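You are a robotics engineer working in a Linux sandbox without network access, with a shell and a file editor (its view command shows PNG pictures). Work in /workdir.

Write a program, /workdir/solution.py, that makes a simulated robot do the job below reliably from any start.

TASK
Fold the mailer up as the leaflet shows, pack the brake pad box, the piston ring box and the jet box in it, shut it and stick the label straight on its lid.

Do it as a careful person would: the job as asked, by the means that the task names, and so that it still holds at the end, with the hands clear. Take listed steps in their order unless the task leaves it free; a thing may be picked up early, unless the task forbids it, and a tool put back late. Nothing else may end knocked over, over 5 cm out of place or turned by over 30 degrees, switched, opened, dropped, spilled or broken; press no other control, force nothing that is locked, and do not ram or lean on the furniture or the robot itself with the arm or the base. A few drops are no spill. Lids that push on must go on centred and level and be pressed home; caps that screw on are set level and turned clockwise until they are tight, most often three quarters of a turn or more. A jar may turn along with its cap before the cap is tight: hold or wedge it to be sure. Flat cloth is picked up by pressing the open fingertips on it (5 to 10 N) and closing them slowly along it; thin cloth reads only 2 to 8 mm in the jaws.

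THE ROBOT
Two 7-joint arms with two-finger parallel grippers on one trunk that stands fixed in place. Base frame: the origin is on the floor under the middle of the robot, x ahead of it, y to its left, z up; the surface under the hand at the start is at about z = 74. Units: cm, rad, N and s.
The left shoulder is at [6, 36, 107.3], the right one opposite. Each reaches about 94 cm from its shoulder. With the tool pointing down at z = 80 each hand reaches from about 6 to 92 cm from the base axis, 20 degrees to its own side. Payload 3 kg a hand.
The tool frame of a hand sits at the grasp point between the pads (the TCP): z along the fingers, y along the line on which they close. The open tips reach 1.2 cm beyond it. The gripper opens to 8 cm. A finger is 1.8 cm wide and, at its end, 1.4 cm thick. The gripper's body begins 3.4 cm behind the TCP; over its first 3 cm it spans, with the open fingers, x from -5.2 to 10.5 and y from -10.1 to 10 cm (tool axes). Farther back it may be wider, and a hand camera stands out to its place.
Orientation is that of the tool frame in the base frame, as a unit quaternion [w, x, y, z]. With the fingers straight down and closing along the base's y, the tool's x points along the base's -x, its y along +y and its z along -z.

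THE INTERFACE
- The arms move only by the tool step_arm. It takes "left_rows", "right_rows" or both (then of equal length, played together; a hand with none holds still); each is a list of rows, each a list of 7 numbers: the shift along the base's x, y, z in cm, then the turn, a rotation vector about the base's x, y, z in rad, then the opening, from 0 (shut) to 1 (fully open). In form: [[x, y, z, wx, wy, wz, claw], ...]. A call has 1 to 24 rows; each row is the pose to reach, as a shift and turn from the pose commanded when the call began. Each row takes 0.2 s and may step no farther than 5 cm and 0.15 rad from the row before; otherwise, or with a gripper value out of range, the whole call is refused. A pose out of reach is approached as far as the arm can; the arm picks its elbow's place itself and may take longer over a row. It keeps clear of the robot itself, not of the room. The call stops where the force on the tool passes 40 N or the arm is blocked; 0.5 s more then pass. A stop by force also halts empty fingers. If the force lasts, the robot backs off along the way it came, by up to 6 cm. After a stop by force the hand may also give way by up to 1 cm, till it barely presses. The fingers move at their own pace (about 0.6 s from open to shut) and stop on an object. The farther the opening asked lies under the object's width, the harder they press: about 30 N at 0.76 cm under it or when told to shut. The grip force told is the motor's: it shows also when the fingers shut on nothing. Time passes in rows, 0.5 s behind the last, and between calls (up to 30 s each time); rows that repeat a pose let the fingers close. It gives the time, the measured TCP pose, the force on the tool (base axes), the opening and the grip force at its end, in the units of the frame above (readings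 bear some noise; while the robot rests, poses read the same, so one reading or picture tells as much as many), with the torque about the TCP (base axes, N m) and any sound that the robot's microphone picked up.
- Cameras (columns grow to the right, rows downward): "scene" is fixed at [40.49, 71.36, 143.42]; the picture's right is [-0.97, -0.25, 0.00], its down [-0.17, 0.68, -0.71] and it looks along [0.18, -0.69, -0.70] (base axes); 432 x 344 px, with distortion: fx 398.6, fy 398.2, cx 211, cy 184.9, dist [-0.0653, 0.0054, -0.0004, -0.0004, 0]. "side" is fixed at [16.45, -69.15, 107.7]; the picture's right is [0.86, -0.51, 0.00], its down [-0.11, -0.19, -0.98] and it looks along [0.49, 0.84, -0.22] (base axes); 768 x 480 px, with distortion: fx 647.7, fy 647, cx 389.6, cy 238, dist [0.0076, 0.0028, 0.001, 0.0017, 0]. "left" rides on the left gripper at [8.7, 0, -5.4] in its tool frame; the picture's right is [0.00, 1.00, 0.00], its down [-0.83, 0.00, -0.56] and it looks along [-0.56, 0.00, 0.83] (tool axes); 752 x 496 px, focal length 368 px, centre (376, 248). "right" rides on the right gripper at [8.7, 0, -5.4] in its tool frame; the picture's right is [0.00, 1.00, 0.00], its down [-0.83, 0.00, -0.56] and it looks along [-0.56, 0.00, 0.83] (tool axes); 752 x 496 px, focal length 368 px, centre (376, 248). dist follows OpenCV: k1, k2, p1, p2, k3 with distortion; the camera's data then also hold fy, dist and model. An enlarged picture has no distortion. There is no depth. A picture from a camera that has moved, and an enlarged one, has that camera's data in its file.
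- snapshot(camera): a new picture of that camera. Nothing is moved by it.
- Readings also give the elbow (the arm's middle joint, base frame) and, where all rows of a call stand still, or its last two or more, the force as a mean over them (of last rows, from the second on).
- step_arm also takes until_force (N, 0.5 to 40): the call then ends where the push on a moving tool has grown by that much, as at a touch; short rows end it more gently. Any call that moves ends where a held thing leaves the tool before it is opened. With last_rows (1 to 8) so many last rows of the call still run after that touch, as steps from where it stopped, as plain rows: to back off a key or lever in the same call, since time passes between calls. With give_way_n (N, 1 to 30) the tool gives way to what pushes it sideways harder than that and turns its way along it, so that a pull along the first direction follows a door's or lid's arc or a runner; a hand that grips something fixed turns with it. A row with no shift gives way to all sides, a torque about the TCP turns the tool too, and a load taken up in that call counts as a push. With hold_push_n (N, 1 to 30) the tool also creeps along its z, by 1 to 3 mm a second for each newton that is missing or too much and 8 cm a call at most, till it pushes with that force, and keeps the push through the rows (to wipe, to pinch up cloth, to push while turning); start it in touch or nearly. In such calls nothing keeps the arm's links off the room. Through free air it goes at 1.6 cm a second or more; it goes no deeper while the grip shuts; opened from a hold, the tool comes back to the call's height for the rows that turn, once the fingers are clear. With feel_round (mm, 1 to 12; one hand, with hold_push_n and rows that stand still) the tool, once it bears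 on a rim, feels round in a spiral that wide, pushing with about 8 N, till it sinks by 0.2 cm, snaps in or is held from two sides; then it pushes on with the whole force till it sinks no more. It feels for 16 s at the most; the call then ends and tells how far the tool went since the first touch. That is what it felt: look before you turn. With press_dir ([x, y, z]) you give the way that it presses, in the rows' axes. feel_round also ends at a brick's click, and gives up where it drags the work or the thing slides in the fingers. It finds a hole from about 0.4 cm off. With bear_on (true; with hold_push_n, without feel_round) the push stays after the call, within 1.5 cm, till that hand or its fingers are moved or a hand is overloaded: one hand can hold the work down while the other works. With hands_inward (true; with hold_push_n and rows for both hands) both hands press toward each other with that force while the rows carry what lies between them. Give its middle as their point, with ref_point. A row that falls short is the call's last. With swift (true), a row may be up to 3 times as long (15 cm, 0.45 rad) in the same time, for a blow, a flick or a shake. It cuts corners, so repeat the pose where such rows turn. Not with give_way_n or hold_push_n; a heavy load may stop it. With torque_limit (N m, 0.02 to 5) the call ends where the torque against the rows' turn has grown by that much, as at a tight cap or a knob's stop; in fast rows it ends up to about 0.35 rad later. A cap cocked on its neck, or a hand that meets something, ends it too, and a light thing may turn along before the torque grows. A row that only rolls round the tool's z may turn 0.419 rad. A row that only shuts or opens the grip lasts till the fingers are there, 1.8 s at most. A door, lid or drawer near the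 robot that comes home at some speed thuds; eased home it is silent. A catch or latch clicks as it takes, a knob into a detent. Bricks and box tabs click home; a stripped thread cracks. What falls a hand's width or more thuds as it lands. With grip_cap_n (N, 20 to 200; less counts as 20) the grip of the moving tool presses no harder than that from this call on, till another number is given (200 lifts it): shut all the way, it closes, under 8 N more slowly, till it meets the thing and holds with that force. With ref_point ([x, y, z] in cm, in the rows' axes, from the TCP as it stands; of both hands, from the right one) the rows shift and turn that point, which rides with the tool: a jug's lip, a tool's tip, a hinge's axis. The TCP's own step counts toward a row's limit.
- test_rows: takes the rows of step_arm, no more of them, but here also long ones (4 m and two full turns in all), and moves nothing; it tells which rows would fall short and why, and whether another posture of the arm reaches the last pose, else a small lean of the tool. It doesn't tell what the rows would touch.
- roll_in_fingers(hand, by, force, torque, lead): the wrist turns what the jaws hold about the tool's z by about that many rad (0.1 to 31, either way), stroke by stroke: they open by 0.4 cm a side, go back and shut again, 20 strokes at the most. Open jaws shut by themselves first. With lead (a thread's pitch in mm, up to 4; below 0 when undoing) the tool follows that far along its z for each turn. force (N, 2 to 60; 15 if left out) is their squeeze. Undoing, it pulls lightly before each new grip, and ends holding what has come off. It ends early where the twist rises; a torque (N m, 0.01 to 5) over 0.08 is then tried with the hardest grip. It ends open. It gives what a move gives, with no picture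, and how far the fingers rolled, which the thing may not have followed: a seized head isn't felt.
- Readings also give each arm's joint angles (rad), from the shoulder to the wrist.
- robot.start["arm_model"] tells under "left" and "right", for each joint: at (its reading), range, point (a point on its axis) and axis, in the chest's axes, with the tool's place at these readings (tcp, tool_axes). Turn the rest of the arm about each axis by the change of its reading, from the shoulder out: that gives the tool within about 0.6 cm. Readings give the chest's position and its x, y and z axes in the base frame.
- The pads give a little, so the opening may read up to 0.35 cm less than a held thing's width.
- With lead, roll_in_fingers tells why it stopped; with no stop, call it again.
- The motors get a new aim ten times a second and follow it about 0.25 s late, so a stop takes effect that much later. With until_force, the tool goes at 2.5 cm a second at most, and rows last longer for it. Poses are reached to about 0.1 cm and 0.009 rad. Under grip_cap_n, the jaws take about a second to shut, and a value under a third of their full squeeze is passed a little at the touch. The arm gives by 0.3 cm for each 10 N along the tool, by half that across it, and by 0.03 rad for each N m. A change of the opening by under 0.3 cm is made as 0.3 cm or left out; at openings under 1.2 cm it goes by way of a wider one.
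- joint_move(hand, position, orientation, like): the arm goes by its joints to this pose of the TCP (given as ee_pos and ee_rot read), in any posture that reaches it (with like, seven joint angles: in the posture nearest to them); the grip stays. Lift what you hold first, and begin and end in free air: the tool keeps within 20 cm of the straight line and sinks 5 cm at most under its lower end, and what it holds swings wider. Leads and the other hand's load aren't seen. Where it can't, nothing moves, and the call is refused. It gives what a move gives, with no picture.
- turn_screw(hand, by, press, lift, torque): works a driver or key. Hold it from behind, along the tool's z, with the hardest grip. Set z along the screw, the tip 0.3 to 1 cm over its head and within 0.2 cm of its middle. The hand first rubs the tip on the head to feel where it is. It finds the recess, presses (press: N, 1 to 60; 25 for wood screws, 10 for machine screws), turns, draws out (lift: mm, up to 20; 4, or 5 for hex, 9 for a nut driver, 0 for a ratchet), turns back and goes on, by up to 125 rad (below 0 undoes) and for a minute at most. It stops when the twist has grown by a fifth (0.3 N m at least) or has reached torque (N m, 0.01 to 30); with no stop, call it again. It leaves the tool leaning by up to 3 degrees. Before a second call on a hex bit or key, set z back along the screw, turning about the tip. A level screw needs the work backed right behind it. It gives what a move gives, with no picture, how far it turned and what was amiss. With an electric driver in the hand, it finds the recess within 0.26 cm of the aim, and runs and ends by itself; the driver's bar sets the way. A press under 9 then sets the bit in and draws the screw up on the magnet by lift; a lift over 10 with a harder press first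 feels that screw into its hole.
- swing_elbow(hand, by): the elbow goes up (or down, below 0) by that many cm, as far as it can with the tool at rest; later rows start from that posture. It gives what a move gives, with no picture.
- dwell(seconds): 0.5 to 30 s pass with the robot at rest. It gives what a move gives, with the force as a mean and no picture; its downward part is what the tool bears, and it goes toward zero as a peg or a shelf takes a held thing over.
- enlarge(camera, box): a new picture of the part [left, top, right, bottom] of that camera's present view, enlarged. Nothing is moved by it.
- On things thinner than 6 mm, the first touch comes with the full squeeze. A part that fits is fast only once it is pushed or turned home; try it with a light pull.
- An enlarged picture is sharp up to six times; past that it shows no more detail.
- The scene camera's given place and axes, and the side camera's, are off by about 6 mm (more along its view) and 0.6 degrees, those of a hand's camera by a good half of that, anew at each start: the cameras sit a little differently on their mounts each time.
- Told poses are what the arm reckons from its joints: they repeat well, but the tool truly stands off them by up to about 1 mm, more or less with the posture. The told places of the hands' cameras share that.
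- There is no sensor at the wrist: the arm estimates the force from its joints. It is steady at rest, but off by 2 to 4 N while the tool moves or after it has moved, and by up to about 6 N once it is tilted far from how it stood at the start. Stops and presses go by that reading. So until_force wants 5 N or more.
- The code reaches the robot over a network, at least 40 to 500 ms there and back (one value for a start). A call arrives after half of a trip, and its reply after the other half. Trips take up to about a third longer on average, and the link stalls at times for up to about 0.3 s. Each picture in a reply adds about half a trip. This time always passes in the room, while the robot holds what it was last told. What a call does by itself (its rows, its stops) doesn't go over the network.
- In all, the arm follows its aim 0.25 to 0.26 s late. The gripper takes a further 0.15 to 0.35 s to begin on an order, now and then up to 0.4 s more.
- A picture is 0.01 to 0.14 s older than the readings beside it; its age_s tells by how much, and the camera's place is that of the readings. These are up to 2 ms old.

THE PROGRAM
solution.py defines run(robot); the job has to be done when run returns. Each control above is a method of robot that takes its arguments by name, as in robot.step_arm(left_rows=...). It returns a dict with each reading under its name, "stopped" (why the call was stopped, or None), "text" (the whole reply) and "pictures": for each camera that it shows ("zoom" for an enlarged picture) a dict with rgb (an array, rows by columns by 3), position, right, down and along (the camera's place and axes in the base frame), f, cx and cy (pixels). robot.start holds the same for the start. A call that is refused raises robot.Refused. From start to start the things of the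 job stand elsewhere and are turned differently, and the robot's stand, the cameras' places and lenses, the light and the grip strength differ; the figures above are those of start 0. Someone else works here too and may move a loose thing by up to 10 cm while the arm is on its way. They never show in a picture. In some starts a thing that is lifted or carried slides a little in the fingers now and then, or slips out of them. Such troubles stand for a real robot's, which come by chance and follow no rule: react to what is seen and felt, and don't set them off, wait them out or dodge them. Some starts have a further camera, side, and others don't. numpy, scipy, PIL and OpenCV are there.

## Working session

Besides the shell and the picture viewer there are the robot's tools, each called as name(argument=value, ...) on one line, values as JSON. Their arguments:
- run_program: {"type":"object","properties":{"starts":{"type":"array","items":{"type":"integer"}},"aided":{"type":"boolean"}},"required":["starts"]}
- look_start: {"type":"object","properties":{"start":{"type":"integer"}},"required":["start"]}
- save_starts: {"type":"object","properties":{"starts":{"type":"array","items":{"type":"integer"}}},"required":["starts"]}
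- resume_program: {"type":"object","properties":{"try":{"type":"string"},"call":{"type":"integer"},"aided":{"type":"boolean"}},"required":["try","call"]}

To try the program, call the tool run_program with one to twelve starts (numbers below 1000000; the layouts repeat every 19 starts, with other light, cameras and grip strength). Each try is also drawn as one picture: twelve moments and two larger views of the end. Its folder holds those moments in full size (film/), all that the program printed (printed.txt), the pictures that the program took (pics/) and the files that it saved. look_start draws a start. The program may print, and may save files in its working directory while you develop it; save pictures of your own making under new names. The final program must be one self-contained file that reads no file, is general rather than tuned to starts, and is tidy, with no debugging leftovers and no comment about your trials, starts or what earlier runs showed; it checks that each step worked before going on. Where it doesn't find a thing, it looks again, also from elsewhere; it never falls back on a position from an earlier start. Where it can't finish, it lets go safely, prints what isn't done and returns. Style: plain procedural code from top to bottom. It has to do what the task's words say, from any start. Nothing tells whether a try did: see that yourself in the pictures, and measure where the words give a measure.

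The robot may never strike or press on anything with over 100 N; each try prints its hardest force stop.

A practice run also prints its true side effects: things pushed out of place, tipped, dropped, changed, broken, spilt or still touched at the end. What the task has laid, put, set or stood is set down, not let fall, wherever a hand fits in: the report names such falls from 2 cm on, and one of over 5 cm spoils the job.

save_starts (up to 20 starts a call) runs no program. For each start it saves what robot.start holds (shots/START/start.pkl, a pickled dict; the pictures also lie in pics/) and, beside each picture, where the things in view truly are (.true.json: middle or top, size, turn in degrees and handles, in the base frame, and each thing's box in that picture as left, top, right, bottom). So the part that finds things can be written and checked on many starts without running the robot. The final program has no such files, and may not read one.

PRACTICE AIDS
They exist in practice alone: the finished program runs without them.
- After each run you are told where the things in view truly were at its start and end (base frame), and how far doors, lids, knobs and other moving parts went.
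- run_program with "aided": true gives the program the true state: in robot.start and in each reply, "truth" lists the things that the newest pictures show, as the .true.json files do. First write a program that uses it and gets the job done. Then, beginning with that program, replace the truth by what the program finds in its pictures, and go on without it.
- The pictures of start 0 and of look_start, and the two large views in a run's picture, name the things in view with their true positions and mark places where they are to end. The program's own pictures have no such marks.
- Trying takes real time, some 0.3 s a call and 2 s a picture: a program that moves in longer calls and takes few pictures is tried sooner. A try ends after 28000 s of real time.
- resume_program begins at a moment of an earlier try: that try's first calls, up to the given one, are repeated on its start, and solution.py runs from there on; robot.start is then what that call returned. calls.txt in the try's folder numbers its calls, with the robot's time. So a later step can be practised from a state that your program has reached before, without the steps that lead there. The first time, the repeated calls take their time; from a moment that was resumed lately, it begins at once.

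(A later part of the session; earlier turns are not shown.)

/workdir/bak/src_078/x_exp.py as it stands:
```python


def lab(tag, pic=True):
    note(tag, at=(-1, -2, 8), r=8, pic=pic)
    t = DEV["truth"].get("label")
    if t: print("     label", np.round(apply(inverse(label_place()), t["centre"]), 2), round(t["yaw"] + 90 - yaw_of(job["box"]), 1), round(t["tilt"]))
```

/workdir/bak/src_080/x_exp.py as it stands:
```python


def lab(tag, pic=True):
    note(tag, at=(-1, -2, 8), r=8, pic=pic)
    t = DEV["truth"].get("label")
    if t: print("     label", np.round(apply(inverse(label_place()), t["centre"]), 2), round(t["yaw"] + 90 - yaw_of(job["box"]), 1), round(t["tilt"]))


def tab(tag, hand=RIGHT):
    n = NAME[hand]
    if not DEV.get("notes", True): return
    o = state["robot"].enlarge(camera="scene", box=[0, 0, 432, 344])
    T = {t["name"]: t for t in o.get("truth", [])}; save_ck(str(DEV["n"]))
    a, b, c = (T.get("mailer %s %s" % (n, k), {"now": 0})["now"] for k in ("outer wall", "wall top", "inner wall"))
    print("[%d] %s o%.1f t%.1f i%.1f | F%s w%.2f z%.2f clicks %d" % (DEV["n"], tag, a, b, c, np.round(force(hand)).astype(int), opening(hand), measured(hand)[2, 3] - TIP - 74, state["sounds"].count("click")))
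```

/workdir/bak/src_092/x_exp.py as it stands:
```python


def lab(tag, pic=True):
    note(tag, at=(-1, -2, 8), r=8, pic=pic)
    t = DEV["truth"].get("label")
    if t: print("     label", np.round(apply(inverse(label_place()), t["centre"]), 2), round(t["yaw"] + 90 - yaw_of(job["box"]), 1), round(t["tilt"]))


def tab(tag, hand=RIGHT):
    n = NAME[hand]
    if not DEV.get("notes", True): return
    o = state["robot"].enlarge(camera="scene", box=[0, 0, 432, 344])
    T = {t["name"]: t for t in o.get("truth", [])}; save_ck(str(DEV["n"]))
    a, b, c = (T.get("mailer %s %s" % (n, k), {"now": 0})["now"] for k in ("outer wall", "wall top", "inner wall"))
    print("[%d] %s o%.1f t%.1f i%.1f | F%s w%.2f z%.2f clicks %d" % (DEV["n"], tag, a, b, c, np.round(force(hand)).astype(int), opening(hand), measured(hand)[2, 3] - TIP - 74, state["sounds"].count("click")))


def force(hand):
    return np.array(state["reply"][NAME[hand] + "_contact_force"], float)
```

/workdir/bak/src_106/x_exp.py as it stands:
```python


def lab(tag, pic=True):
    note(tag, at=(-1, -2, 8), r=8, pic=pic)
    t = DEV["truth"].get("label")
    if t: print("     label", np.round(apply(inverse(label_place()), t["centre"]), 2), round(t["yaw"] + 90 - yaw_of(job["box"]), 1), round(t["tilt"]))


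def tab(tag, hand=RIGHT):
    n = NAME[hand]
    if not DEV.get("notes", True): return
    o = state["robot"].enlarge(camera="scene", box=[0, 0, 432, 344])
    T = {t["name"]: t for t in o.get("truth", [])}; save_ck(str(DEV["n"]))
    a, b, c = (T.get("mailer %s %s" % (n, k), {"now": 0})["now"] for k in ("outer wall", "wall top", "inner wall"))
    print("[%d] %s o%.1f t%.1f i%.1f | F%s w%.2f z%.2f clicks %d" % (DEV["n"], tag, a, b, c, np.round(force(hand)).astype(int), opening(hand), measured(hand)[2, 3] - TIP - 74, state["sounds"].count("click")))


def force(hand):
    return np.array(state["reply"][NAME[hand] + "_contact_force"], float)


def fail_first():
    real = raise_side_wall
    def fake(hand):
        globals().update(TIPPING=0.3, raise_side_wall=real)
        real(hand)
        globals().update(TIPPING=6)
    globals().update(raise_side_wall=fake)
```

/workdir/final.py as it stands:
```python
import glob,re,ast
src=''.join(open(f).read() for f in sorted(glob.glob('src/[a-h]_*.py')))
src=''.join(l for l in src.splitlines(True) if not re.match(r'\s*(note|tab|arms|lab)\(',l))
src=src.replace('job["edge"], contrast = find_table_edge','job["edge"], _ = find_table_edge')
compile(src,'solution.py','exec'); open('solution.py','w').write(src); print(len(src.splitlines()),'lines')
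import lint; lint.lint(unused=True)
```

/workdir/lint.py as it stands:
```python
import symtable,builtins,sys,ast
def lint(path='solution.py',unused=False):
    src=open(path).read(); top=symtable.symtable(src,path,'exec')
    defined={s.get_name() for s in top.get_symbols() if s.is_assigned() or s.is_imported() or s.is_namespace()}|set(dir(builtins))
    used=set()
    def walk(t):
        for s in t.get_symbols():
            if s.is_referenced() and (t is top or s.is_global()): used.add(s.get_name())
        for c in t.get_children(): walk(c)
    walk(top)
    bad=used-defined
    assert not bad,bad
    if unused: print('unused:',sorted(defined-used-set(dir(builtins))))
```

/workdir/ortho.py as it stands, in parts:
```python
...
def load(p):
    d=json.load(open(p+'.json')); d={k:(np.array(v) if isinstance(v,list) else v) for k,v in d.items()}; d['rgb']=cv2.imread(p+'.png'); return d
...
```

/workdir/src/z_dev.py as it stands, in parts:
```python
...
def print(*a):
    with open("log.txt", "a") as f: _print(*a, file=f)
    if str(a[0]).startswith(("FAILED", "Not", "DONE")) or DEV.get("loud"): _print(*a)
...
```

```bash
cd /workdir && sed -E 's/ (B|F|[LR](i|t|be|fe|o))=[0-9]+//g' runs/116_start146/log.txt | cut -c1-230 | head -40; python3 - <<'E'
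import pickle
print(pickle.load(open('runs/116_start146/ck_spoilbrake2pad2box022.pkl','rb'))['n'])
E
sed -n 308,316p runs/116_start146/calls.txt; cat src/x_exp.py | grep -n "def adopt" -A40
```

```text
[414] adopted: M=[0.  0.  0.1 0.  0. ] b[0.36, 3.59, 1.2] p[2.35, -3.14, 1.1] j[-2.65, -2.65, 8.8] | L[-2  0 -1] 6.42 R[ 0  1 -1] 7.98
[423] brake pad box: M=[0.7 0.4 0.1 0.4 0. ] b[0.47, 3.79, 1.2] p[2.45, -3.14, 1.1] j[-2.65, -2.75, 1.1] | L[-1 -1  0] 8.01 R[ 1  1 -1] 7.98 misfits=[0.  0.1] at0=[0.4 4.2 0.3]
[424] piston ring box: M=[0.7 0.4 0.1 0.4 0. ] b[0.47, 3.79, 1.2] p[2.45, -3.14, 1.1] j[-2.65, -2.75, 1.1] | L[-1 -1  0] 8.01 R[ 1  1 -1] 7.98 misfits=[0.1 0.1] at0=[ 2.5 -2.9  0.3]
[425] jet box: M=[0.7 0.4 0.1 0.4 0. ] b[0.47, 3.79, 1.2] p[2.45, -3.14, 1.1] j[-2.65, -2.75, 1.1] | L[-1 -1  0] 8.01 R[ 1  1 -1] 7.98 misfits=[0.5 0.5] at0=[-0.8 -2.8  2. ]
[435] nudged: M=[ 0.5 -0.4  0.1  1.5  0. ] b[0.44, 3.89, 1.2] p[2.39, -3.09, 1.1] j[-3.55, -4.38, 1.1] | L[-1  0  5] 0.00 R[1 0 0] 7.98 way=[-1.3 -2.4]
[448] nudged: M=[0.7 0.  0.1 0.6 0. ] b[0.4, 5.59, 1.2] p[2.39, -3.19, 1.1] j[-3.55, -4.38, 1.1] | L[-1 -3  5] 0.00 R[ 1 -1 -1] 7.98 way=[0.  2.2]
[455] brake pad box: M=[0.7 0.  0.1 0.6 0. ] b[0.3, 5.69, 1.2] p[2.39, -3.19, 1.1] j[-3.55, -4.38, 1.1] | L[ 2 -1  2] 7.98 R[1 0 0] 7.98 misfits=[0.1 0.1] at0=[0.4 5.8 0.3]
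[456] piston ring box: M=[0.7 0.  0.1 0.6 0. ] b[0.3, 5.69, 1.2] p[2.39, -3.19, 1.1] j[-3.55, -4.38, 1.1] | L[ 2 -1  2] 7.98 R[1 0 0] 7.98 misfits=[0.1 0.1] at0=[ 2.5 -3.3  0.3]
[457] jet box: M=[0.7 0.  0.1 0.6 0. ] b[0.3, 5.69, 1.2] p[2.39, -3.19, 1.1] j[-3.55, -4.38, 1.1] | L[ 2 -1  2] 7.98 R[1 0 0] 7.98 misfits=[0.5 0.5] at0=[-3.3 -4.5  2. ]
[464] nudged: M=[ 0.7 -0.1  0.1  0.6  0. ] b[0.27, 4.79, 1.5] p[2.39, -3.19, 1.1] j[-3.55, -4.38, 1.1] | L[-1  1  8] 0.00 R[0 0 0] 7.98 way=[-0.  -1.9]
[471] brake pad box: M=[0.7 0.4 0.1 0.5 0. ] b[0.27, 4.89, 1.2] p[2.39, -3.19, 1.1] j[-3.55, -4.38, 1.1] | L[-1 -1  0] 8.01 R[-1 -1  0] 7.98 misfits=[0.1 0.1] at0=[0.3 5.4 0.3]
[472] piston ring box: M=[0.7 0.4 0.1 0.5 0. ] b[0.27, 4.89, 1.2] p[2.39, -3.19, 1.1] j[-3.55, -4.38, 1.1] | L[-1 -1  0] 8.01 R[-1 -1  0] 7.98 misfits=[0.1 0.1] at0=[ 2.5 -2.9  0.3]
[473] jet box: M=[0.7 0.4 0.1 0.5 0. ] b[0.27, 4.89, 1.2] p[2.39, -3.19, 1.1] j[-3.55, -4.38, 1.1] | L[-1 -1  0] 8.01 R[-1 -1  0] 7.98 misfits=[0.2 0.2] at0=[-3.4 -4.1  0.3]
[480] nudged: M=[0.7 0.3 0.1 0.5 0. ] b[0.33, 3.79, 1.2] p[2.39, -3.09, 1.1] j[-3.55, -4.38, 1.1] | L[-2  0  8] 0.00 R[-1 -1 -1] 7.98 way=[-0.  -1.5]
[487] brake pad box: M=[0.7 0.4 0.1 0.5 0. ] b[0.33, 3.79, 1.2] p[2.39, -3.09, 1.1] j[-3.55, -4.38, 1.1] | L[0 0 0] 7.95 R[ 1  0 -1] 7.98 misfits=[0.1 0.1] at0=[0.3 4.2 0.3]
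[488] piston ring box: M=[0.7 0.4 0.1 0.5 0. ] b[0.33, 3.79, 1.2] p[2.39, -3.09, 1.1] j[-3.55, -4.38, 1.1] | L[0 0 0] 7.95 R[ 1  0 -1] 7.98 misfits=[0.1 0.1] at0=[ 2.4 -2.9  0.3]
[489] jet box: M=[0.7 0.4 0.1 0.5 0. ] b[0.33, 3.79, 1.2] p[2.39, -3.09, 1.1] j[-3.55, -4.38, 1.1] | L[0 0 0] 7.95 R[ 1  0 -1] 7.98 misfits=[0.5] at0=[-3.  -4.5  0.3]
[496] pinch the front wall: M=[-0.   0.4  0.2 -0.5  0. ] b[0.37, 3.79, 1.2] p[2.45, -3.14, 1.1] j[-3.48, -4.44, 1.2] | L[-2 -1 -1] 7.95 R[ 1  0 -1] 0.27
[498] slid y: M=[-0.1  0.4  0.2  0.   0. ] b[0.4, 3.9, 1.2] p[2.5, -3.3, 1.1] j[-3.5, -4.3, 1.2] | L[-1  0 -1] 7.95 R[ 0 -2  0] 0.27
[515] pinch the tuck flap: lid=2 M=[ 0.6  0.1  0.2 -0.5  0. ] b[0.33, 3.81, 1.2] p[2.46, -3.46, 1.1] j[-3.42, -4.46, 1.2] | L[-2 -2  2] 7.95 R[2 0 1] 0.27
[524] wing held: Lw=164 M=[0.1 0.1 0.2 0.5 0. ] b[0.4, 3.8, 1.2] p[2.4, -3.4, 1.1] j[-3.5, -4.4, 1.2] | L[-2 -1 -2] 1.32 R[ 2 -2 -1] 0.27
[530] wing set: Lw=95 M=[ 0.4  0.1  0.2 -0.5  0. ] b[0.23, 3.9, 1.2] p[2.46, -3.36, 1.1] j[-3.52, -4.46, 1.2] | L[-1 -2  1] 8.01 R[ 0 -1 -1] 0.27
[540] pinch the tuck flap: Lw=95 M=[0.4 0.1 0.1 0.5 0. ] b[0.3, 3.8, 1.2] p[2.4, -3.4, 1.1] j[-3.6, -4.4, 1.1] | L[ 0 -1  1] 0.27 R[ 1  0 -1] 7.98
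[549] pinch a wing: Lw=95 Rw=172 M=[ 0.4  0.1  0.2 -0.5  0. ] b[0.23, 3.9, 1.2] p[2.46, -3.36, 1.1] j[-3.62, -4.36, 1.2] | L[ 2 -1  0] 0.27 R[-1  2 -2] 0.57
[558] flap 110: Lw=95 Rw=172 flap=107 M=[ 0.2  0.2  0.1 -2.5  0. ] b[0.2, 3.92, 1.2] p[2.38, -3.38, 1.1] j[-3.68, -4.3, 1.1] | L[1 1 5] 5.19 R[ 0  0 -2] 0.54
[567] wing set: Lw=95 Rw=104 flap=107 M=[ 0.2  0.2  0.1 -2.5  0. ] b[0.2, 3.92, 1.2] p[2.48, -3.37, 1.1] j[-3.67, -4.4, 1.1] | L[ 0 -1  3] 5.19 R[ 1 -1 -1] 7.98
[572] wall held: Lw=95 Rw=104 flap=106 M=[ 0.2  0.2  0.1 -2.5  0. ] b[0.2, 3.92, 1.2] p[2.48, -3.37, 1.1] j[-3.67, -4.4, 1.2] | L[0 0 3] 5.19 R[-4  1 10] 4.44
[575] lid 50: Lw=95 lid=50 Rw=103 flap=114 M=[ 0.2  0.2  0.1 -1.5  0. ] b[0.26, 3.91, 1.2] p[2.42, -3.42, 1.1] j[-3.75, -4.33, 1.1] | L[-2  0  4] 4.38 R[-2  0  9] 4.47
[577] lid 66: Lw=95 lid=66 Rw=103 flap=114 M=[ 0.2  0.2  0.1 -1.5  0. ] b[0.26, 3.91, 1.2] p[2.42, -3.42, 1.1] j[-3.75, -4.33, 1.1] | L[-2  0  3] 4.35 R[-2  0 10] 4.47
[584] lid down: Lw=95 lid=83 Rw=104 flap=96 M=[ 0.6  0.2  0.1 -1.5  0. ] b[0.16, 4.01, 1.2] p[2.32, -3.42, 1.1] j[-3.85, -4.44, 1.1] | L[0 0 4] 6.18 R[ 1  0 -1] 7.98 z=8.31
[589] lid down: Lw=95 lid=84 Rw=104 flap=96 M=[ 0.6  0.2  0.1 -1.5  0. ] b[0.16, 4.01, 1.2] p[2.32, -3.42, 1.1] j[-3.85, -4.34, 1.1] | L[-2 -1  4] 6.18 R[ 0  0 -1] 7.98 z=8.29
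[594] lid down: Lw=95 lid=85 Rw=104 flap=94 M=[ 0.6  0.2  0.1 -1.5  0. ] b[0.16, 4.01, 1.2] p[2.32, -3.42, 1.1] j[-3.85, -4.34, 1.1] | L[0 0 6] 6.18 R[ 0  0 -1] 7.98 z=8.32
FAILED in push_lid_down(LEFT) the lid did not go down [1737]
[597] failed: Lw=95 lid=84 Rw=104 flap=95 M=[ 0.6  0.2  0.1 -1.5  0. ] b[0.16, 4.01, 1.2] p[2.32, -3.42, 1.1] j[-3.85, -4.34, 1.1] | L[ 1 -1  1] 6.18 R[ 1  0 -1] 7.98
452
308 752.7 s step_arm
309 754.0 s step_arm
310 757.0 s step_arm
311 760.5 s step_arm
312 763.0 s step_arm
313 764.2 s dwell
314 764.4 s snapshot
315 764.8 s enlarge
316 767.1 s dwell
22:def adopt(rj=None, lj=None):
23-    pins.clear()
24-    for hand in (LEFT, RIGHT):
25-        aim[hand], jaws[hand] = measured(hand), min(8.0, opening(hand))
26-    if rj is not None: jaws[RIGHT] = rj
27-    if lj is not None: jaws[LEFT] = lj
28-    for cam in ("scene", "left"):
29-        T = {t["name"]: t for t in state["robot"].snapshot(camera=cam).get("truth", [])}
30-        if "mailer" in T: break
31-    m = T["mailer"]; job["box"] = upright(*m["centre"][:2], 74.0, m["yaw"] + 90)
32-    note("adopted")
33-
34-
35-def spoil(name, dx, dy):
36-    view = look_into_mailer(LEFT)
37-    frame = find_block(view, name, CARTONS[name], job["box"][2, 3] + CARD, in_mailer)[0]
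38-    nudge_carton(name, frame, vec(dx, dy, 0))
39-    look_into_mailer(LEFT)
```

```bash
cd /workdir && sed -n 351,355p runs/116_start146/calls.txt && python3 build.py "clear_walls(look_into_mailer(LEFT));spoil('piston ring box',0,-2.6);clear_walls(look_into_mailer( LEFT));go_park(LEFT);move_mailer_in..push_lid_down(LEFT)" 116_start146 spoilbrake2pad2box022 '{"boxes":True}'
```

```text
351 828.0 s step_arm
352 829.4 s step_arm
353 829.6 s snapshot
354 831.7 s step_arm
355 831.9 s snapshot
resume 116_start146 call 452
```

resume_program(try="116_start146", call=353, aided=true)

```text
start 146: the program ran to its end; ended at 1219 s after 217 calls; force stops 0; side effects: none; picture: runs/117_start146/film.png
truly, at the start (base frame, cm): mailer middle [44.4, -2.0, 74.1], turned -108.0 degrees; brake pad box middle [61.9, 22.3, 74.9], turned -104.0 degrees; mailer inside top [44.8, -2.1, 74.3], turned -108.0 degrees; piston ring box middle [74.5, 12.7, 74.8], turned 131.0 degrees; jet box middle [65.7, 13.8, 74.8], turned -81.0 degrees; label middle [58.7, -30.8, 81.5], turned -75.0 degrees; label feeder middle [62.6, -29.7, 77.7], turned -75.0 degrees; mailer right lid wing middle [59.2, -18.8, 74.1], turned to 0.0 degrees (shut 90.0, open 0.0); mailer tuck flap middle [71.4, -10.8, 74.1], turned to -0.0 degrees (shut 90.0, open 0.0); mailer left inner wall middle [51.0, 18.1, 74.1], turned to 0.0 degrees (shut 90.0, open 0.0); mailer lid middle [62.7, -8.0, 74.1], turned to -0.0 degrees (shut 90.0, open 0.0); mailer right back ear middle [49.7, -16.6, 74.1], turned to 0.0 degrees (shut 90.0, open 0.0); mailer left wall top middle [49.8, 14.4, 74.1], turned to 0.0 degrees (shut 90.0, open 0.0); mailer left back ear middle [57.3, 6.7, 74.1],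 turned to 0.0 degrees (shut 90.0, open 0.0); mailer left outer wall middle [48.6, 10.8, 74.1], turned to 0.0 degrees (shut 90.0, open 0.0); mailer back wall middle [53.7, -5.0, 74.1], turned to -0.0 degrees (shut 90.0, open 0.0)
truly, at the end (base frame, cm): mailer middle [46.0, -0.6, 74.1], turned -92.0 degrees; brake pad box middle [46.6, 3.6, 75.2], turned -92.0 degrees; mailer inside top [46.4, -0.6, 74.3], turned -92.0 degrees; piston ring box middle [48.4, -4.5, 75.1], turned 86.0 degrees; jet box middle [43.5, -3.2, 75.1], turned -2.0 degrees; label middle [58.7, -30.8, 81.5], turned -75.0 degrees; mailer lid middle [46.1, -0.6, 81.0], turned to 91.5 degrees (shut 90.0, open 0.0); mailer right wall top middle [45.7, -10.1, 81.3], turned to 89.1 degrees (shut 90.0, open 0.0); mailer front wall middle [39.9, -0.4, 77.7], turned to 89.4 degrees (shut 90.0, open 0.0); mailer tuck flap middle [40.2, -0.4, 77.6], turned to 88.1 degrees (shut 90.0, open 0.0); mailer right lid wing middle [45.9, -8.7, 78.4], turned to 103.1 degrees (shut 90.0, open 0.0); mailer left wall top middle [46.3, 8.9, 81.3], turned to 88.3 degrees (shut 90.0, open 0.0); mailer right front ear middle [42.3, -10.0, 77.6], turned to 89.9 degrees (shut 90.0, open 0.0); mailer right inner wall middle [45.7, -9.8, 77.8], turned to 90.3 degrees (shut 90.0, open 0.0); mailer right outer wall middle [45.7, -10.5, 77.7], turned to 89.6 degrees (shut 90.0, open 0.0); mailer left lid wing middle [46.4, 7.6, 78.4], turned to 99.0 degrees (shut 90.0, open 0.0)
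truly, parts that move: mailer right lid wing turns from 90 (shut) to 0 (open) degrees: 0 at the start, -0.7 to 172 on the way, 103.1 at the end; mailer tuck flap turns from 90 (shut) to 0 (open) degrees: -0 at the start, -1.6 to 114.4 on the way, 88.1 at the end; mailer left inner wall turns from 90 (shut) to 0 (open) degrees: 0 at the start, 0 to 91 on the way, 91 at the end; mailer lid turns from 90 (shut) to 0 (open) degrees: -0 at the start, -1.3 to 91.5 on the way, 91.5 at the end; mailer right back ear turns from 90 (shut) to 0 (open) degrees: 0 at the start, 0 to 89.7 on the way, 89.7 at the end; mailer left wall top turns from 90 (shut) to 0 (open) degrees: 0 at the start, 0 to 88.9 on the way, 88.3 at the end; mailer left back ear turns from 90 (shut) to 0 (open) degrees: 0 at the start, 0 to 90 on the way, 90 at the end; mailer left outer wall turns from 90 (shut) to 0 (open) degrees: 0 at the start, 0 to 89.6 on the way, 89.6 at the end
DONE 669
```

```bash
cd /workdir && sed -E 's/ (B|F|[LR](i|t|be|fe|o))=[0-9]+//g' runs/117_start146/log.txt | cut -c1-230 | head -44
```

```text
[458] brake pad box: M=[0.7 0.4 0.1 0.5 0. ] b[0.3, 5.69, 1.2] p[2.39, -3.19, 1.1] j[-3.55, -4.38, 1.1] | L[-1  0  0] 7.98 R[1 0 0] 7.98 misfits=[0.4 0.9] at0=[0.4 5.9 0.3]
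[459] piston ring box: M=[0.7 0.4 0.1 0.5 0. ] b[0.3, 5.69, 1.2] p[2.39, -3.19, 1.1] j[-3.55, -4.38, 1.1] | L[-1  0  0] 7.98 R[1 0 0] 7.98 misfits=[0.6 0.6] at0=[ 2.4 -3.1  0.3]
[460] jet box: M=[0.7 0.4 0.1 0.5 0. ] b[0.3, 5.69, 1.2] p[2.39, -3.19, 1.1] j[-3.55, -4.38, 1.1] | L[-1  0  0] 7.98 R[1 0 0] 7.98 misfits=[2.3 1.6] at0=[-3.2 -4.6  0.3]
[466] nudged: M=[ 0.8 -0.1  0.1  0.5  0. ] b[0.38, 5.09, 1.8] p[2.39, -3.09, 1.1] j[-3.55, -4.38, 1.1] | L[-1  2  6] 0.00 R[ 1  0 -1] 7.98 way=[-0. -2.]
[473] brake pad box: M=[ 0.7 -0.1  0.1  0.5  0. ] b[0.39, 5.39, 1.2] p[2.39, -3.09, 1.1] j[-3.55, -4.38, 1.1] | L[-1 -2  1] 8.01 R[1 0 0] 7.98 misfits=[0.9 0.9] at0=[0.5 5.1 0.3]
[474] piston ring box: M=[ 0.7 -0.1  0.1  0.5  0. ] b[0.39, 5.39, 1.2] p[2.39, -3.09, 1.1] j[-3.55, -4.38, 1.1] | L[-1 -2  1] 8.01 R[1 0 0] 7.98 misfits=[0.6 0.5] at0=[ 2.5 -3.6  0.3]
[475] jet box: M=[ 0.7 -0.1  0.1  0.5  0. ] b[0.39, 5.39, 1.2] p[2.39, -3.09, 1.1] j[-3.55, -4.38, 1.1] | L[-1 -2  1] 8.01 R[1 0 0] 7.98 misfits=[2.6 1.6] at0=[-2.9 -4.6  0.3]
[481] nudged: M=[ 0.7 -0.1  0.1  0.5  0. ] b[0.45, 4.29, 1.2] p[2.39, -3.19, 1.1] j[-3.55, -4.38, 1.1] | L[0 2 8] 0.00 R[2 0 0] 7.98 way=[-0.  -1.3]
[488] brake pad box: M=[0.7 0.4 0.1 0.5 0. ] b[0.45, 4.29, 1.2] p[2.39, -3.19, 1.1] j[-3.55, -4.38, 1.1] | L[-1 -2  2] 7.95 R[ 0  0 -2] 7.98 misfits=[1.  0.8] at0=[0.5 4.4 0.3]
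[489] piston ring box: M=[0.7 0.4 0.1 0.5 0. ] b[0.45, 4.29, 1.2] p[2.39, -3.19, 1.1] j[-3.55, -4.38, 1.1] | L[-1 -2  2] 7.95 R[ 0  0 -2] 7.98 misfits=[0.4 0.5] at0=[ 2.5 -3.1  0.3]
[490] jet box: M=[0.7 0.4 0.1 0.5 0. ] b[0.45, 4.29, 1.2] p[2.39, -3.19, 1.1] j[-3.55, -4.38, 1.1] | L[-1 -2  2] 7.95 R[ 0  0 -2] 7.98 misfits=[4.2 1.7] at0=[-2.9 -4.2  0.3]
[496] nudged: M=[0.7 0.4 0.1 0.5 0. ] b[0.45, 4.29, 1.2] p[2.39, -3.19, 1.1] j[-3.52, -3.48, 1.1] | L[ 0 -4  6] 0.00 R[ 0  0 -2] 7.98 way=[0.  1.1]
[503] brake pad box: M=[ 0.7 -0.   0.1  0.5  0. ] b[0.45, 4.29, 1.2] p[2.39, -3.19, 1.1] j[-3.52, -3.38, 1.1] | L[ 0 -1  0] 7.98 R[ 1 -1 -1] 7.98 misfits=[0.9 0.8] at0=[0.5 4.  0.3]
[504] piston ring box: M=[ 0.7 -0.   0.1  0.5  0. ] b[0.45, 4.29, 1.2] p[2.39, -3.19, 1.1] j[-3.52, -3.38, 1.1] | L[ 0 -1  0] 7.98 R[ 1 -1 -1] 7.98 misfits=[0.7 0.5] at0=[ 2.4 -3.6  0.3]
[505] jet box: M=[ 0.7 -0.   0.1  0.5  0. ] b[0.45, 4.29, 1.2] p[2.39, -3.19, 1.1] j[-3.52, -3.38, 1.1] | L[ 0 -1  0] 7.98 R[ 1 -1 -1] 7.98 misfits=[3.8 1.7] at0=[-2.9 -3.6  0.3]
[513] nudged: M=[ 0.7 -0.   0.1  0.5  0. ] b[0.45, 4.29, 1.2] p[2.4, -5.69, 1.1] j[-3.52, -3.38, 1.1] | L[-2  2  7] 0.00 R[ 1 -1  0] 7.98 way=[ 0.  -2.6]
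[522] brake pad box: M=[0.7 0.  0.1 0.5 0. ] b[0.45, 4.29, 1.2] p[2.41, -5.59, 1.1] j[-3.52, -3.38, 1.1] | L[-1 -1  1] 8.01 R[1 0 0] 7.98 misfits=[0.9 0.7] at0=[0.6 4.1 0.3]
[523] piston ring box: M=[0.7 0.  0.1 0.5 0. ] b[0.45, 4.29, 1.2] p[2.41, -5.59, 1.1] j[-3.52, -3.38, 1.1] | L[-1 -1  1] 8.01 R[1 0 0] 7.98 misfits=[0.6 0.5] at0=[ 2.5 -6.1  0.3]
[524] jet box: M=[0.7 0.  0.1 0.5 0. ] b[0.45, 4.29, 1.2] p[2.41, -5.59, 1.1] j[-3.52, -3.38, 1.1] | L[-1 -1  1] 8.01 R[1 0 0] 7.98 misfits=[1.8 1.5] at0=[-3.4 -4.1  0.3]
[530] nudged: M=[0.7 0.  0.1 0.5 0. ] b[0.45, 4.29, 1.2] p[2.48, -3.39, 1.1] j[-3.52, -3.38, 1.1] | L[ 0 -2  5] 0.00 R[ 1  0 -1] 7.98 way=[-0.   2.4]
[537] brake pad box: M=[0.7 0.4 0.1 0.4 0. ] b[0.45, 4.29, 1.2] p[2.49, -3.29, 1.1] j[-3.52, -3.38, 1.1] | L[-1 -1 -1] 8.01 R[ 2  0 -1] 7.98 misfits=[0.7 0.7] at0=[0.6 4.4 0.3]
[538] piston ring box: M=[0.7 0.4 0.1 0.4 0. ] b[0.45, 4.29, 1.2] p[2.49, -3.29, 1.1] j[-3.52, -3.38, 1.1] | L[-1 -1 -1] 8.01 R[ 2  0 -1] 7.98 misfits=[0.6 0.5] at0=[ 2.5 -3.4  0.3]
[539] jet box: M=[0.7 0.4 0.1 0.4 0. ] b[0.45, 4.29, 1.2] p[2.49, -3.29, 1.1] j[-3.52, -3.38, 1.1] | L[-1 -1 -1] 8.01 R[ 2  0 -1] 7.98 misfits=[1.7 1.5] at0=[-3.4 -3.7  0.3]
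[545] nudged: M=[0.7 0.4 0.1 0.4 0. ] b[0.45, 4.29, 1.2] p[2.49, -3.29, 1.1] j[-2.32, -3.42, 1.1] | L[-2 -1  7] 0.00 R[ 1  0 -1] 7.98 way=[1.2 0. ]
[552] brake pad box: M=[0.7 0.  0.1 0.5 0. ] b[0.45, 4.29, 1.2] p[2.49, -3.29, 1.1] j[-2.32, -3.42, 1.1] | L[-1 -1  0] 8.01 R[ 1  0 -1] 7.98 misfits=[1.2 0.8] at0=[0.8 4.1 0.3]
[553] piston ring box: M=[0.7 0.  0.1 0.5 0. ] b[0.45, 4.29, 1.2] p[2.49, -3.29, 1.1] j[-2.32, -3.42, 1.1] | L[-1 -1  0] 8.01 R[ 1  0 -1] 7.98 misfits=[0.8 1.2] at0=[ 2.6 -3.7  0.3]
[554] jet box: M=[0.7 0.  0.1 0.5 0. ] b[0.45, 4.29, 1.2] p[2.49, -3.29, 1.1] j[-2.32, -3.42, 1.1] | L[-1 -1  0] 8.01 R[ 1  0 -1] 7.98 misfits=[2.4 0.7] at0=[-2.2 -4.   0.3]
[560] nudged: M=[0.7 0.  0.1 0.5 0. ] b[0.45, 4.29, 1.2] p[2.49, -3.29, 1.1] j[-2.29, -2.62, 1.1] | L[-1 -4  6] 0.00 R[ 0  0 -2] 7.98 way=[0. 1.]
[567] brake pad box: M=[ 0.7 -0.   0.1  0.5  0. ] b[0.45, 4.29, 1.2] p[2.49, -3.29, 1.1] j[-2.39, -2.52, 1.1] | L[ 0 -1  1] 7.98 R[ 1 -1  0] 7.98 misfits=[0.7 1.4] at0=[0.6 4.  0.3]
[568] piston ring box: M=[ 0.7 -0.   0.1  0.5  0. ] b[0.45, 4.29, 1.2] p[2.49, -3.29, 1.1] j[-2.39, -2.52, 1.1] | L[ 0 -1  1] 7.98 R[ 1 -1  0] 7.98 misfits=[0.7 1.2] at0=[ 2.7 -3.8  0.3]
[569] jet box: M=[ 0.7 -0.   0.1  0.5  0. ] b[0.45, 4.29, 1.2] p[2.49, -3.29, 1.1] j[-2.39, -2.52, 1.1] | L[ 0 -1  1] 7.98 R[ 1 -1  0] 7.98 misfits=[2.5 0.7] at0=[-2.1 -2.8  0.3]
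[576] pinch the front wall: M=[-0.   0.   0.2  0.5  0. ] b[0.55, 4.28, 1.2] p[2.59, -3.29, 1.1] j[-2.29, -2.52, 1.2] | L[ 0 -3 -1] 7.98 R[ 1  0 -1] 0.27
[578] slid y: M=[-0.1 -0.   0.2  0.   0. ] b[0.6, 4.3, 1.2] p[2.7, -3.5, 1.1] j[-2.2, -2.5, 1.2] | L[-1 -3  0] 7.98 R[1 0 0] 0.27
[595] pinch the tuck flap: lid=2 flap=-2 M=[0.6 0.  0.2 0.4 0. ] b[0.6, 4.2, 1.2] p[2.6, -3.8, 1.1] j[-2.2, -2.6, 1.2] | L[ 1 -1  0] 7.98 R[ 0  0 -1] 0.27
[604] wing held: Lw=166 M=[ 0.2 -0.1  0.2  0.4  0. ] b[0.6, 4.3, 1.2] p[2.6, -3.7, 1.1] j[-2.2, -2.5, 1.2] | L[-1  1 -1] 1.17 R[ 1 -1 -2] 0.27
[610] wing set: Lw=99 M=[ 0.4  0.   0.2 -0.6  0. ] b[0.53, 4.21, 1.2] p[2.67, -3.75, 1.1] j[-2.15, -2.64, 1.2] | L[ 0 -2  2] 8.01 R[ 1  0 -1] 0.27
[620] pinch the tuck flap: Lw=99 M=[ 0.4 -0.1  0.1  0.4  0. ] b[0.5, 4.3, 1.2] p[2.6, -3.7, 1.1] j[-2.2, -2.5, 1.1] | L[0 0 0] 0.27 R[0 0 0] 7.98
[629] pinch a wing: Lw=99 Rw=172 M=[ 0.3  0.   0.2 -0.6  0. ] b[0.52, 4.31, 1.2] p[2.66, -3.65, 1.1] j[-2.26, -2.54, 1.2] | L[ 0 -1  0] 0.27 R[-1  0 -2] 0.57
[638] flap 110: Lw=99 Rw=172 flap=108 M=[ 0.2  0.2  0.1 -2.6  0. ] b[0.38, 4.23, 1.2] p[2.6, -3.67, 1.1] j[-2.37, -2.53, 1.1] | L[2 0 4] 5.16 R[ 0  2 -3] 0.54
[647] wing set: Lw=99 lid=2 Rw=104 flap=108 M=[ 0.2  0.2  0.1 -1.6  0. ] b[0.55, 4.22, 1.2] p[2.63, -3.71, 1.1] j[-2.31, -2.58, 1.1] | L[-1 -1  3] 5.19 R[ 1  0 -2] 7.98
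[652] wall held: Lw=99 lid=2 Rw=104 flap=106 M=[ 0.2  0.2  0.2 -1.6  0. ] b[0.55, 4.22, 1.2] p[2.63, -3.71, 1.1] j[-2.31, -2.58, 1.2] | L[0 0 2] 5.19 R[-3  0 10] 4.44
  #653 stopped in row 17 (left hand): the held thing left the tool; the comma stops so far: 1, the hardest at 43 N 
[656] lid 50: Lw=99 lid=50 Rw=103 flap=114 M=[ 0.3  0.2  0.1 -1.6  0. ] b[0.45, 4.22, 1.2] p[2.63, -3.71, 1.1] j[-2.41, -2.59, 1.1] | L[-3  0  4] 4.50 R[1 0 9] 4.47
[658] lid 66: Lw=99 lid=66 Rw=103 flap=114 M=[ 0.3  0.2  0.1 -1.6  0. ] b[0.45, 4.22, 1.2] p[2.63, -3.71, 1.1] j[-2.41, -2.59, 1.1] | L[-4 -1  5] 4.50 R[ 0 -1  9] 4.50
```

```bash
cd /workdir && cp -r src bak/src_117 && sed -n 230,240p runs/108_start151/calls.txt && python3 build.py "adopt(0);let_go_of_front_wall(RIGHT);look_into_mailer(LEFT)" 106_start113 fold_side_wallLEFT1 && grep -n "def let_go_of_front_wall" -B22 -A26 src/d_fold.py; grep -n "def unpinch" -A12 src/*.py
```

```text
230 602.7 s step_arm
231 603.6 s step_arm
232 605.2 s step_arm
233 606.5 s step_arm
234 609.8 s step_arm
235 612.5 s step_arm
236 614.3 s step_arm
237 616.0 s step_arm
238 618.3 s step_arm
239 619.2 s step_arm
240 621.5 s joint_move
resume 106_start113 call 345
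565-        raise_side_wall(hand)
566-        roll_side_wall(hand)
567-        locked = lock_side_wall(hand)
568-        let_go_of_wall(hand)
569-        if locked:
570-            return
571-        unpinch(-hand)
572-        pinch(-hand, layers, "the mailer")
573-        move({hand: park(hand)})
574-        by_joints(hand, park(hand)[0])
575-    raise Failed("a side wall could not be raised")
576-
577-
578-def hold_front_wall(hand):
579-    grip = in_box(tool((-HALF_DEPTH - 0.1, 7.0 * hand, 5.4), -Z, hand * Y))
580-    travel(hand, shift(0, 0, 8) @ grip, 6)
581-    go({hand: shift(0, 0, 3.5) @ grip})
582-    go({hand: grip}, step=0.6)
583-    go({hand: [(None, 1.3)] * 3})
584-    pinch(hand, 1, "the front wall")
585-
586-
587:def let_go_of_front_wall(hand):
588-    """Open the jaws and lift the hand; where the mailer has gone along with a finger, pinch it and open again first."""
589-    for _ in range(5):
590-        before = look(hand)
591-        unpinch(hand)
592-        go({hand: [(None, 4)] * 3})
593-        if looks_alike(before, look(hand)):
594-            break
595-        go({hand: [(None, 1.3)] * 3})
596-        pinch(hand, 1, "the front wall")
597-    else:
598-        raise Failed("the front wall clings to a finger")
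599-    go({hand: shift(0, 0, 9) @ aim[hand]})
600-    go_park(LEFT, RIGHT)
601-
602-
603-def slide_back():
604-    """Slide the mailer back from the boxes, and on until the left hand has room to work on its side."""
605-    place = job["box"] @ shift(max(0, 38 - job["box"][0, 3]), -job["aside"], 0)
606-    while not within_reach(LEFT, apply(place, (-8, 13.7, 0))):
607-        place = place @ shift(0, -0.5, 0)
608-    slide_mailer(RIGHT, place)
src/d_fold.py:118:def unpinch(hand):
src/d_fold.py-119-    """Ease the grip before the jaws part, since card that is squeezed hard clings to the pads."""
src/d_fold.py-120-    move({hand: [(None, 0)] * 6}, grip_cap_n=20)
src/d_fold.py-121-    move({hand: [(None, 1.3)] * 3})
src/d_fold.py-122-    set_jaws(hand, 1.3, grip_cap_n=200)
src/d_fold.py-123-
src/d_fold.py-124-
src/d_fold.py-125-def overhang(point):
src/d_fold.py-126-    return -apply(inverse(job["edge"]) @ job["box"], point)[0]
src/d_fold.py-127-
src/d_fold.py-128-
src/d_fold.py-129-def view_pose(hand):
src/d_fold.py-130-    return in_box(tool((0, 19.5 * hand, 27), -Z, hand * Y))
```

resume_program(try="108_start151", call=235, aided=true)

```text
start 151: the program ran to its end; ended at 642 s after 24 calls; force stops 0; side effects: none; picture: runs/118_start151/film.png
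truly, at the start (base frame, cm): mailer middle [36.3, -1.9, 74.1], turned -100.0 degrees; brake pad box middle [52.8, 22.4, 74.9], turned -3.0 degrees; mailer inside top [36.7, -1.9, 74.3], turned -100.0 degrees; piston ring box middle [65.9, 21.7, 74.8], turned -139.0 degrees; jet box middle [59.7, 13.0, 74.8], turned -101.0 degrees; label middle [51.9, -28.8, 81.5], turned -112.0 degrees; mailer right lid wing middle [53.3, -16.4, 74.1], turned to 0.0 degrees (shut 90.0, open 0.0); mailer right back ear middle [43.6, -15.6, 74.1], turned to 0.0 degrees (shut 90.0, open 0.0); label feeder middle [55.6, -30.3, 77.7], turned -112.0 degrees; mailer lid middle [55.2, -5.2, 74.1], turned to -0.0 degrees (shut 90.0, open 0.0); mailer back wall middle [45.9, -3.6, 74.1], turned to -0.0 degrees (shut 90.0, open 0.0); mailer right outer wall middle [34.0, -15.1, 74.1], turned to 0.0 degrees (shut 90.0, open 0.0); mailer right wall top middle [33.3, -18.9, 74.1], turned to 0.0 degrees (shut 90.0, open 0.0); mailer tuck flap middle [64.3, -6.8, 74.1], turned to -0.0 degrees (shut 90.0, open 0.0); mailer right inner wall middle [32.6, -22.7, 74.1], turned to 0.0 degrees (shut 90.0, open 0.0); mailer left inner wall middle [39.9, 18.9, 74.1], turned to 0.0 degrees (shut 90.0, open 0.0)
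truly, at the end (base frame, cm): mailer middle [38.7, -9.7, 74.1], turned -87.0 degrees; brake pad box middle [52.8, 22.4, 74.9], turned -3.0 degrees; mailer inside top [39.1, -9.7, 74.3], turned -87.0 degrees; piston ring box middle [65.9, 21.7, 74.8], turned -139.0 degrees; jet box middle [59.7, 13.0, 74.8], turned -101.0 degrees; label middle [51.9, -28.8, 81.5], turned -112.0 degrees; mailer tuck flap middle [45.1, -9.3, 96.4], turned to 0.0 degrees (shut 90.0, open 0.0); mailer lid middle [45.0, -9.3, 87.2], turned to -0.3 degrees (shut 90.0, open 0.0); mailer left lid wing middle [44.3, 2.0, 87.3], turned to -0.8 degrees (shut 90.0, open 0.0); mailer right lid wing middle [45.6, -20.7, 87.3], turned to -0.8 degrees (shut 90.0, open 0.0); mailer left wall top middle [38.1, -0.2, 81.3], turned to 89.4 degrees (shut 90.0, open 0.0); mailer right wall top middle [39.2, -19.2, 81.3], turned to 89.1 degrees (shut 90.0, open 0.0); mailer front wall middle [32.6, -10.0, 77.7], turned to 90.4 degrees (shut 90.0, open 0.0); mailer left inner wall middle [38.2, -0.6, 77.8], turned to 90.1 degrees (shut 90.0, open 0.0); mailer left front ear middle [34.8, -0.4, 77.5], turned to 90.0 degrees (shut 90.0, open 0.0); mailer left outer wall middle [38.1, 0.1, 77.7], turned to 89.6 degrees (shut 90.0, open 0.0)
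truly, parts that move: mailer right lid wing turns from 90 (shut) to 0 (open) degrees: 0 at the start, -0.8 to 0 on the way, -0.8 at the end; mailer right back ear turns from 90 (shut) to 0 (open) degrees: 0 at the start, 0 to 89.6 on the way, 89.6 at the end; mailer lid turns from 90 (shut) to 0 (open) degrees: -0 at the start, -0.8 to -0 on the way, -0.3 at the end; mailer back wall turns from 90 (shut) to 0 (open) degrees: -0 at the start, -0 to 89.7 on the way, 89.7 at the end; mailer right outer wall turns from 90 (shut) to 0 (open) degrees: 0 at the start, 0 to 89.6 on the way, 89.6 at the end; mailer right wall top turns from 90 (shut) to 0 (open) degrees: 0 at the start, 0 to 89.1 on the way, 89.1 at the end; mailer tuck flap turns from 90 (shut) to 0 (open) degrees: -0 at the start, -0 to -0 on the way, 0 at the end; mailer right inner wall turns from 90 (shut) to 0 (open) degrees: 0 at the start, 0 to 90.3 on the way, 90.3 at the end
DONE 369
```

```bash
cd /workdir && cat runs/118_start151/log.txt | cut -c1-200; tail -26 runs/118_start151/calls.txt; python3 final.py; wc -l solution.py; awk 'length>140' solution.py | wc -l; grep -n "note(\|DEV\|truth\|print(" solution.py; cp solution.py bak/final_119.py; cp -r src bak/src_119
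```

```text
[348] adopted: B=90 Li=90 Lt=89 Ri=90 Rt=89 M=[-0.   0.   0.2  0.   0. ] | L[1 0 1] 7.96 R[1 0 0] 0.26
[357] pinch the front wall: B=90 Li=90 Lt=89 Ri=90 Rt=89 M=[0.  0.1 0.2 0.  0. ] | L[1 0 1] 7.96 R[ 1 -1  0] 0.29
before l j[0.89, -0.66, -0.28, 2.64, -0.19, 1.15, -0.78] e[ -1  48 137] f[0 0 2] r j[0.86, -1.02, -0.74, 2.67, -0.62, 1.38, -1.08] e[ -5 -58 129] f[0 1 0]
by joints l j[0.89, -0.66, -0.28, 2.64, -0.19, 1.15, -0.78] e[ -1  48 137] f[0 0 2] r j[-0.01, -0.74, -0.02, 2.71, -0.02, 1.17, -1.64] e[ -9 -36 136] f[0 0 1]
DONE 369
234 609.8 s step_arm
235 612.5 s step_arm
236 613.6 s dwell
237 613.8 s snapshot
238 614.1 s enlarge
239 614.3 s snapshot
240 616.3 s step_arm
241 617.8 s step_arm
242 618.9 s step_arm
243 620.5 s step_arm
244 620.7 s snapshot
245 622.5 s step_arm
246 624.0 s step_arm
247 624.2 s enlarge
248 624.4 s snapshot
249 626.4 s step_arm
250 628.3 s step_arm
251 629.3 s step_arm
252 631.0 s step_arm
253 631.2 s snapshot
254 632.8 s step_arm
255 635.3 s step_arm
256 636.2 s step_arm
257 638.5 s joint_move
258 641.7 s step_arm
259 641.9 s snapshot
1873 lines
unused: ['run']
1873 solution.py
0
1870:        print("The mailer is folded, packed, shut and labelled.")
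1872:        print(f"Stopped because {trouble}. Not done: {', '.join(left_to_do)}.")
```

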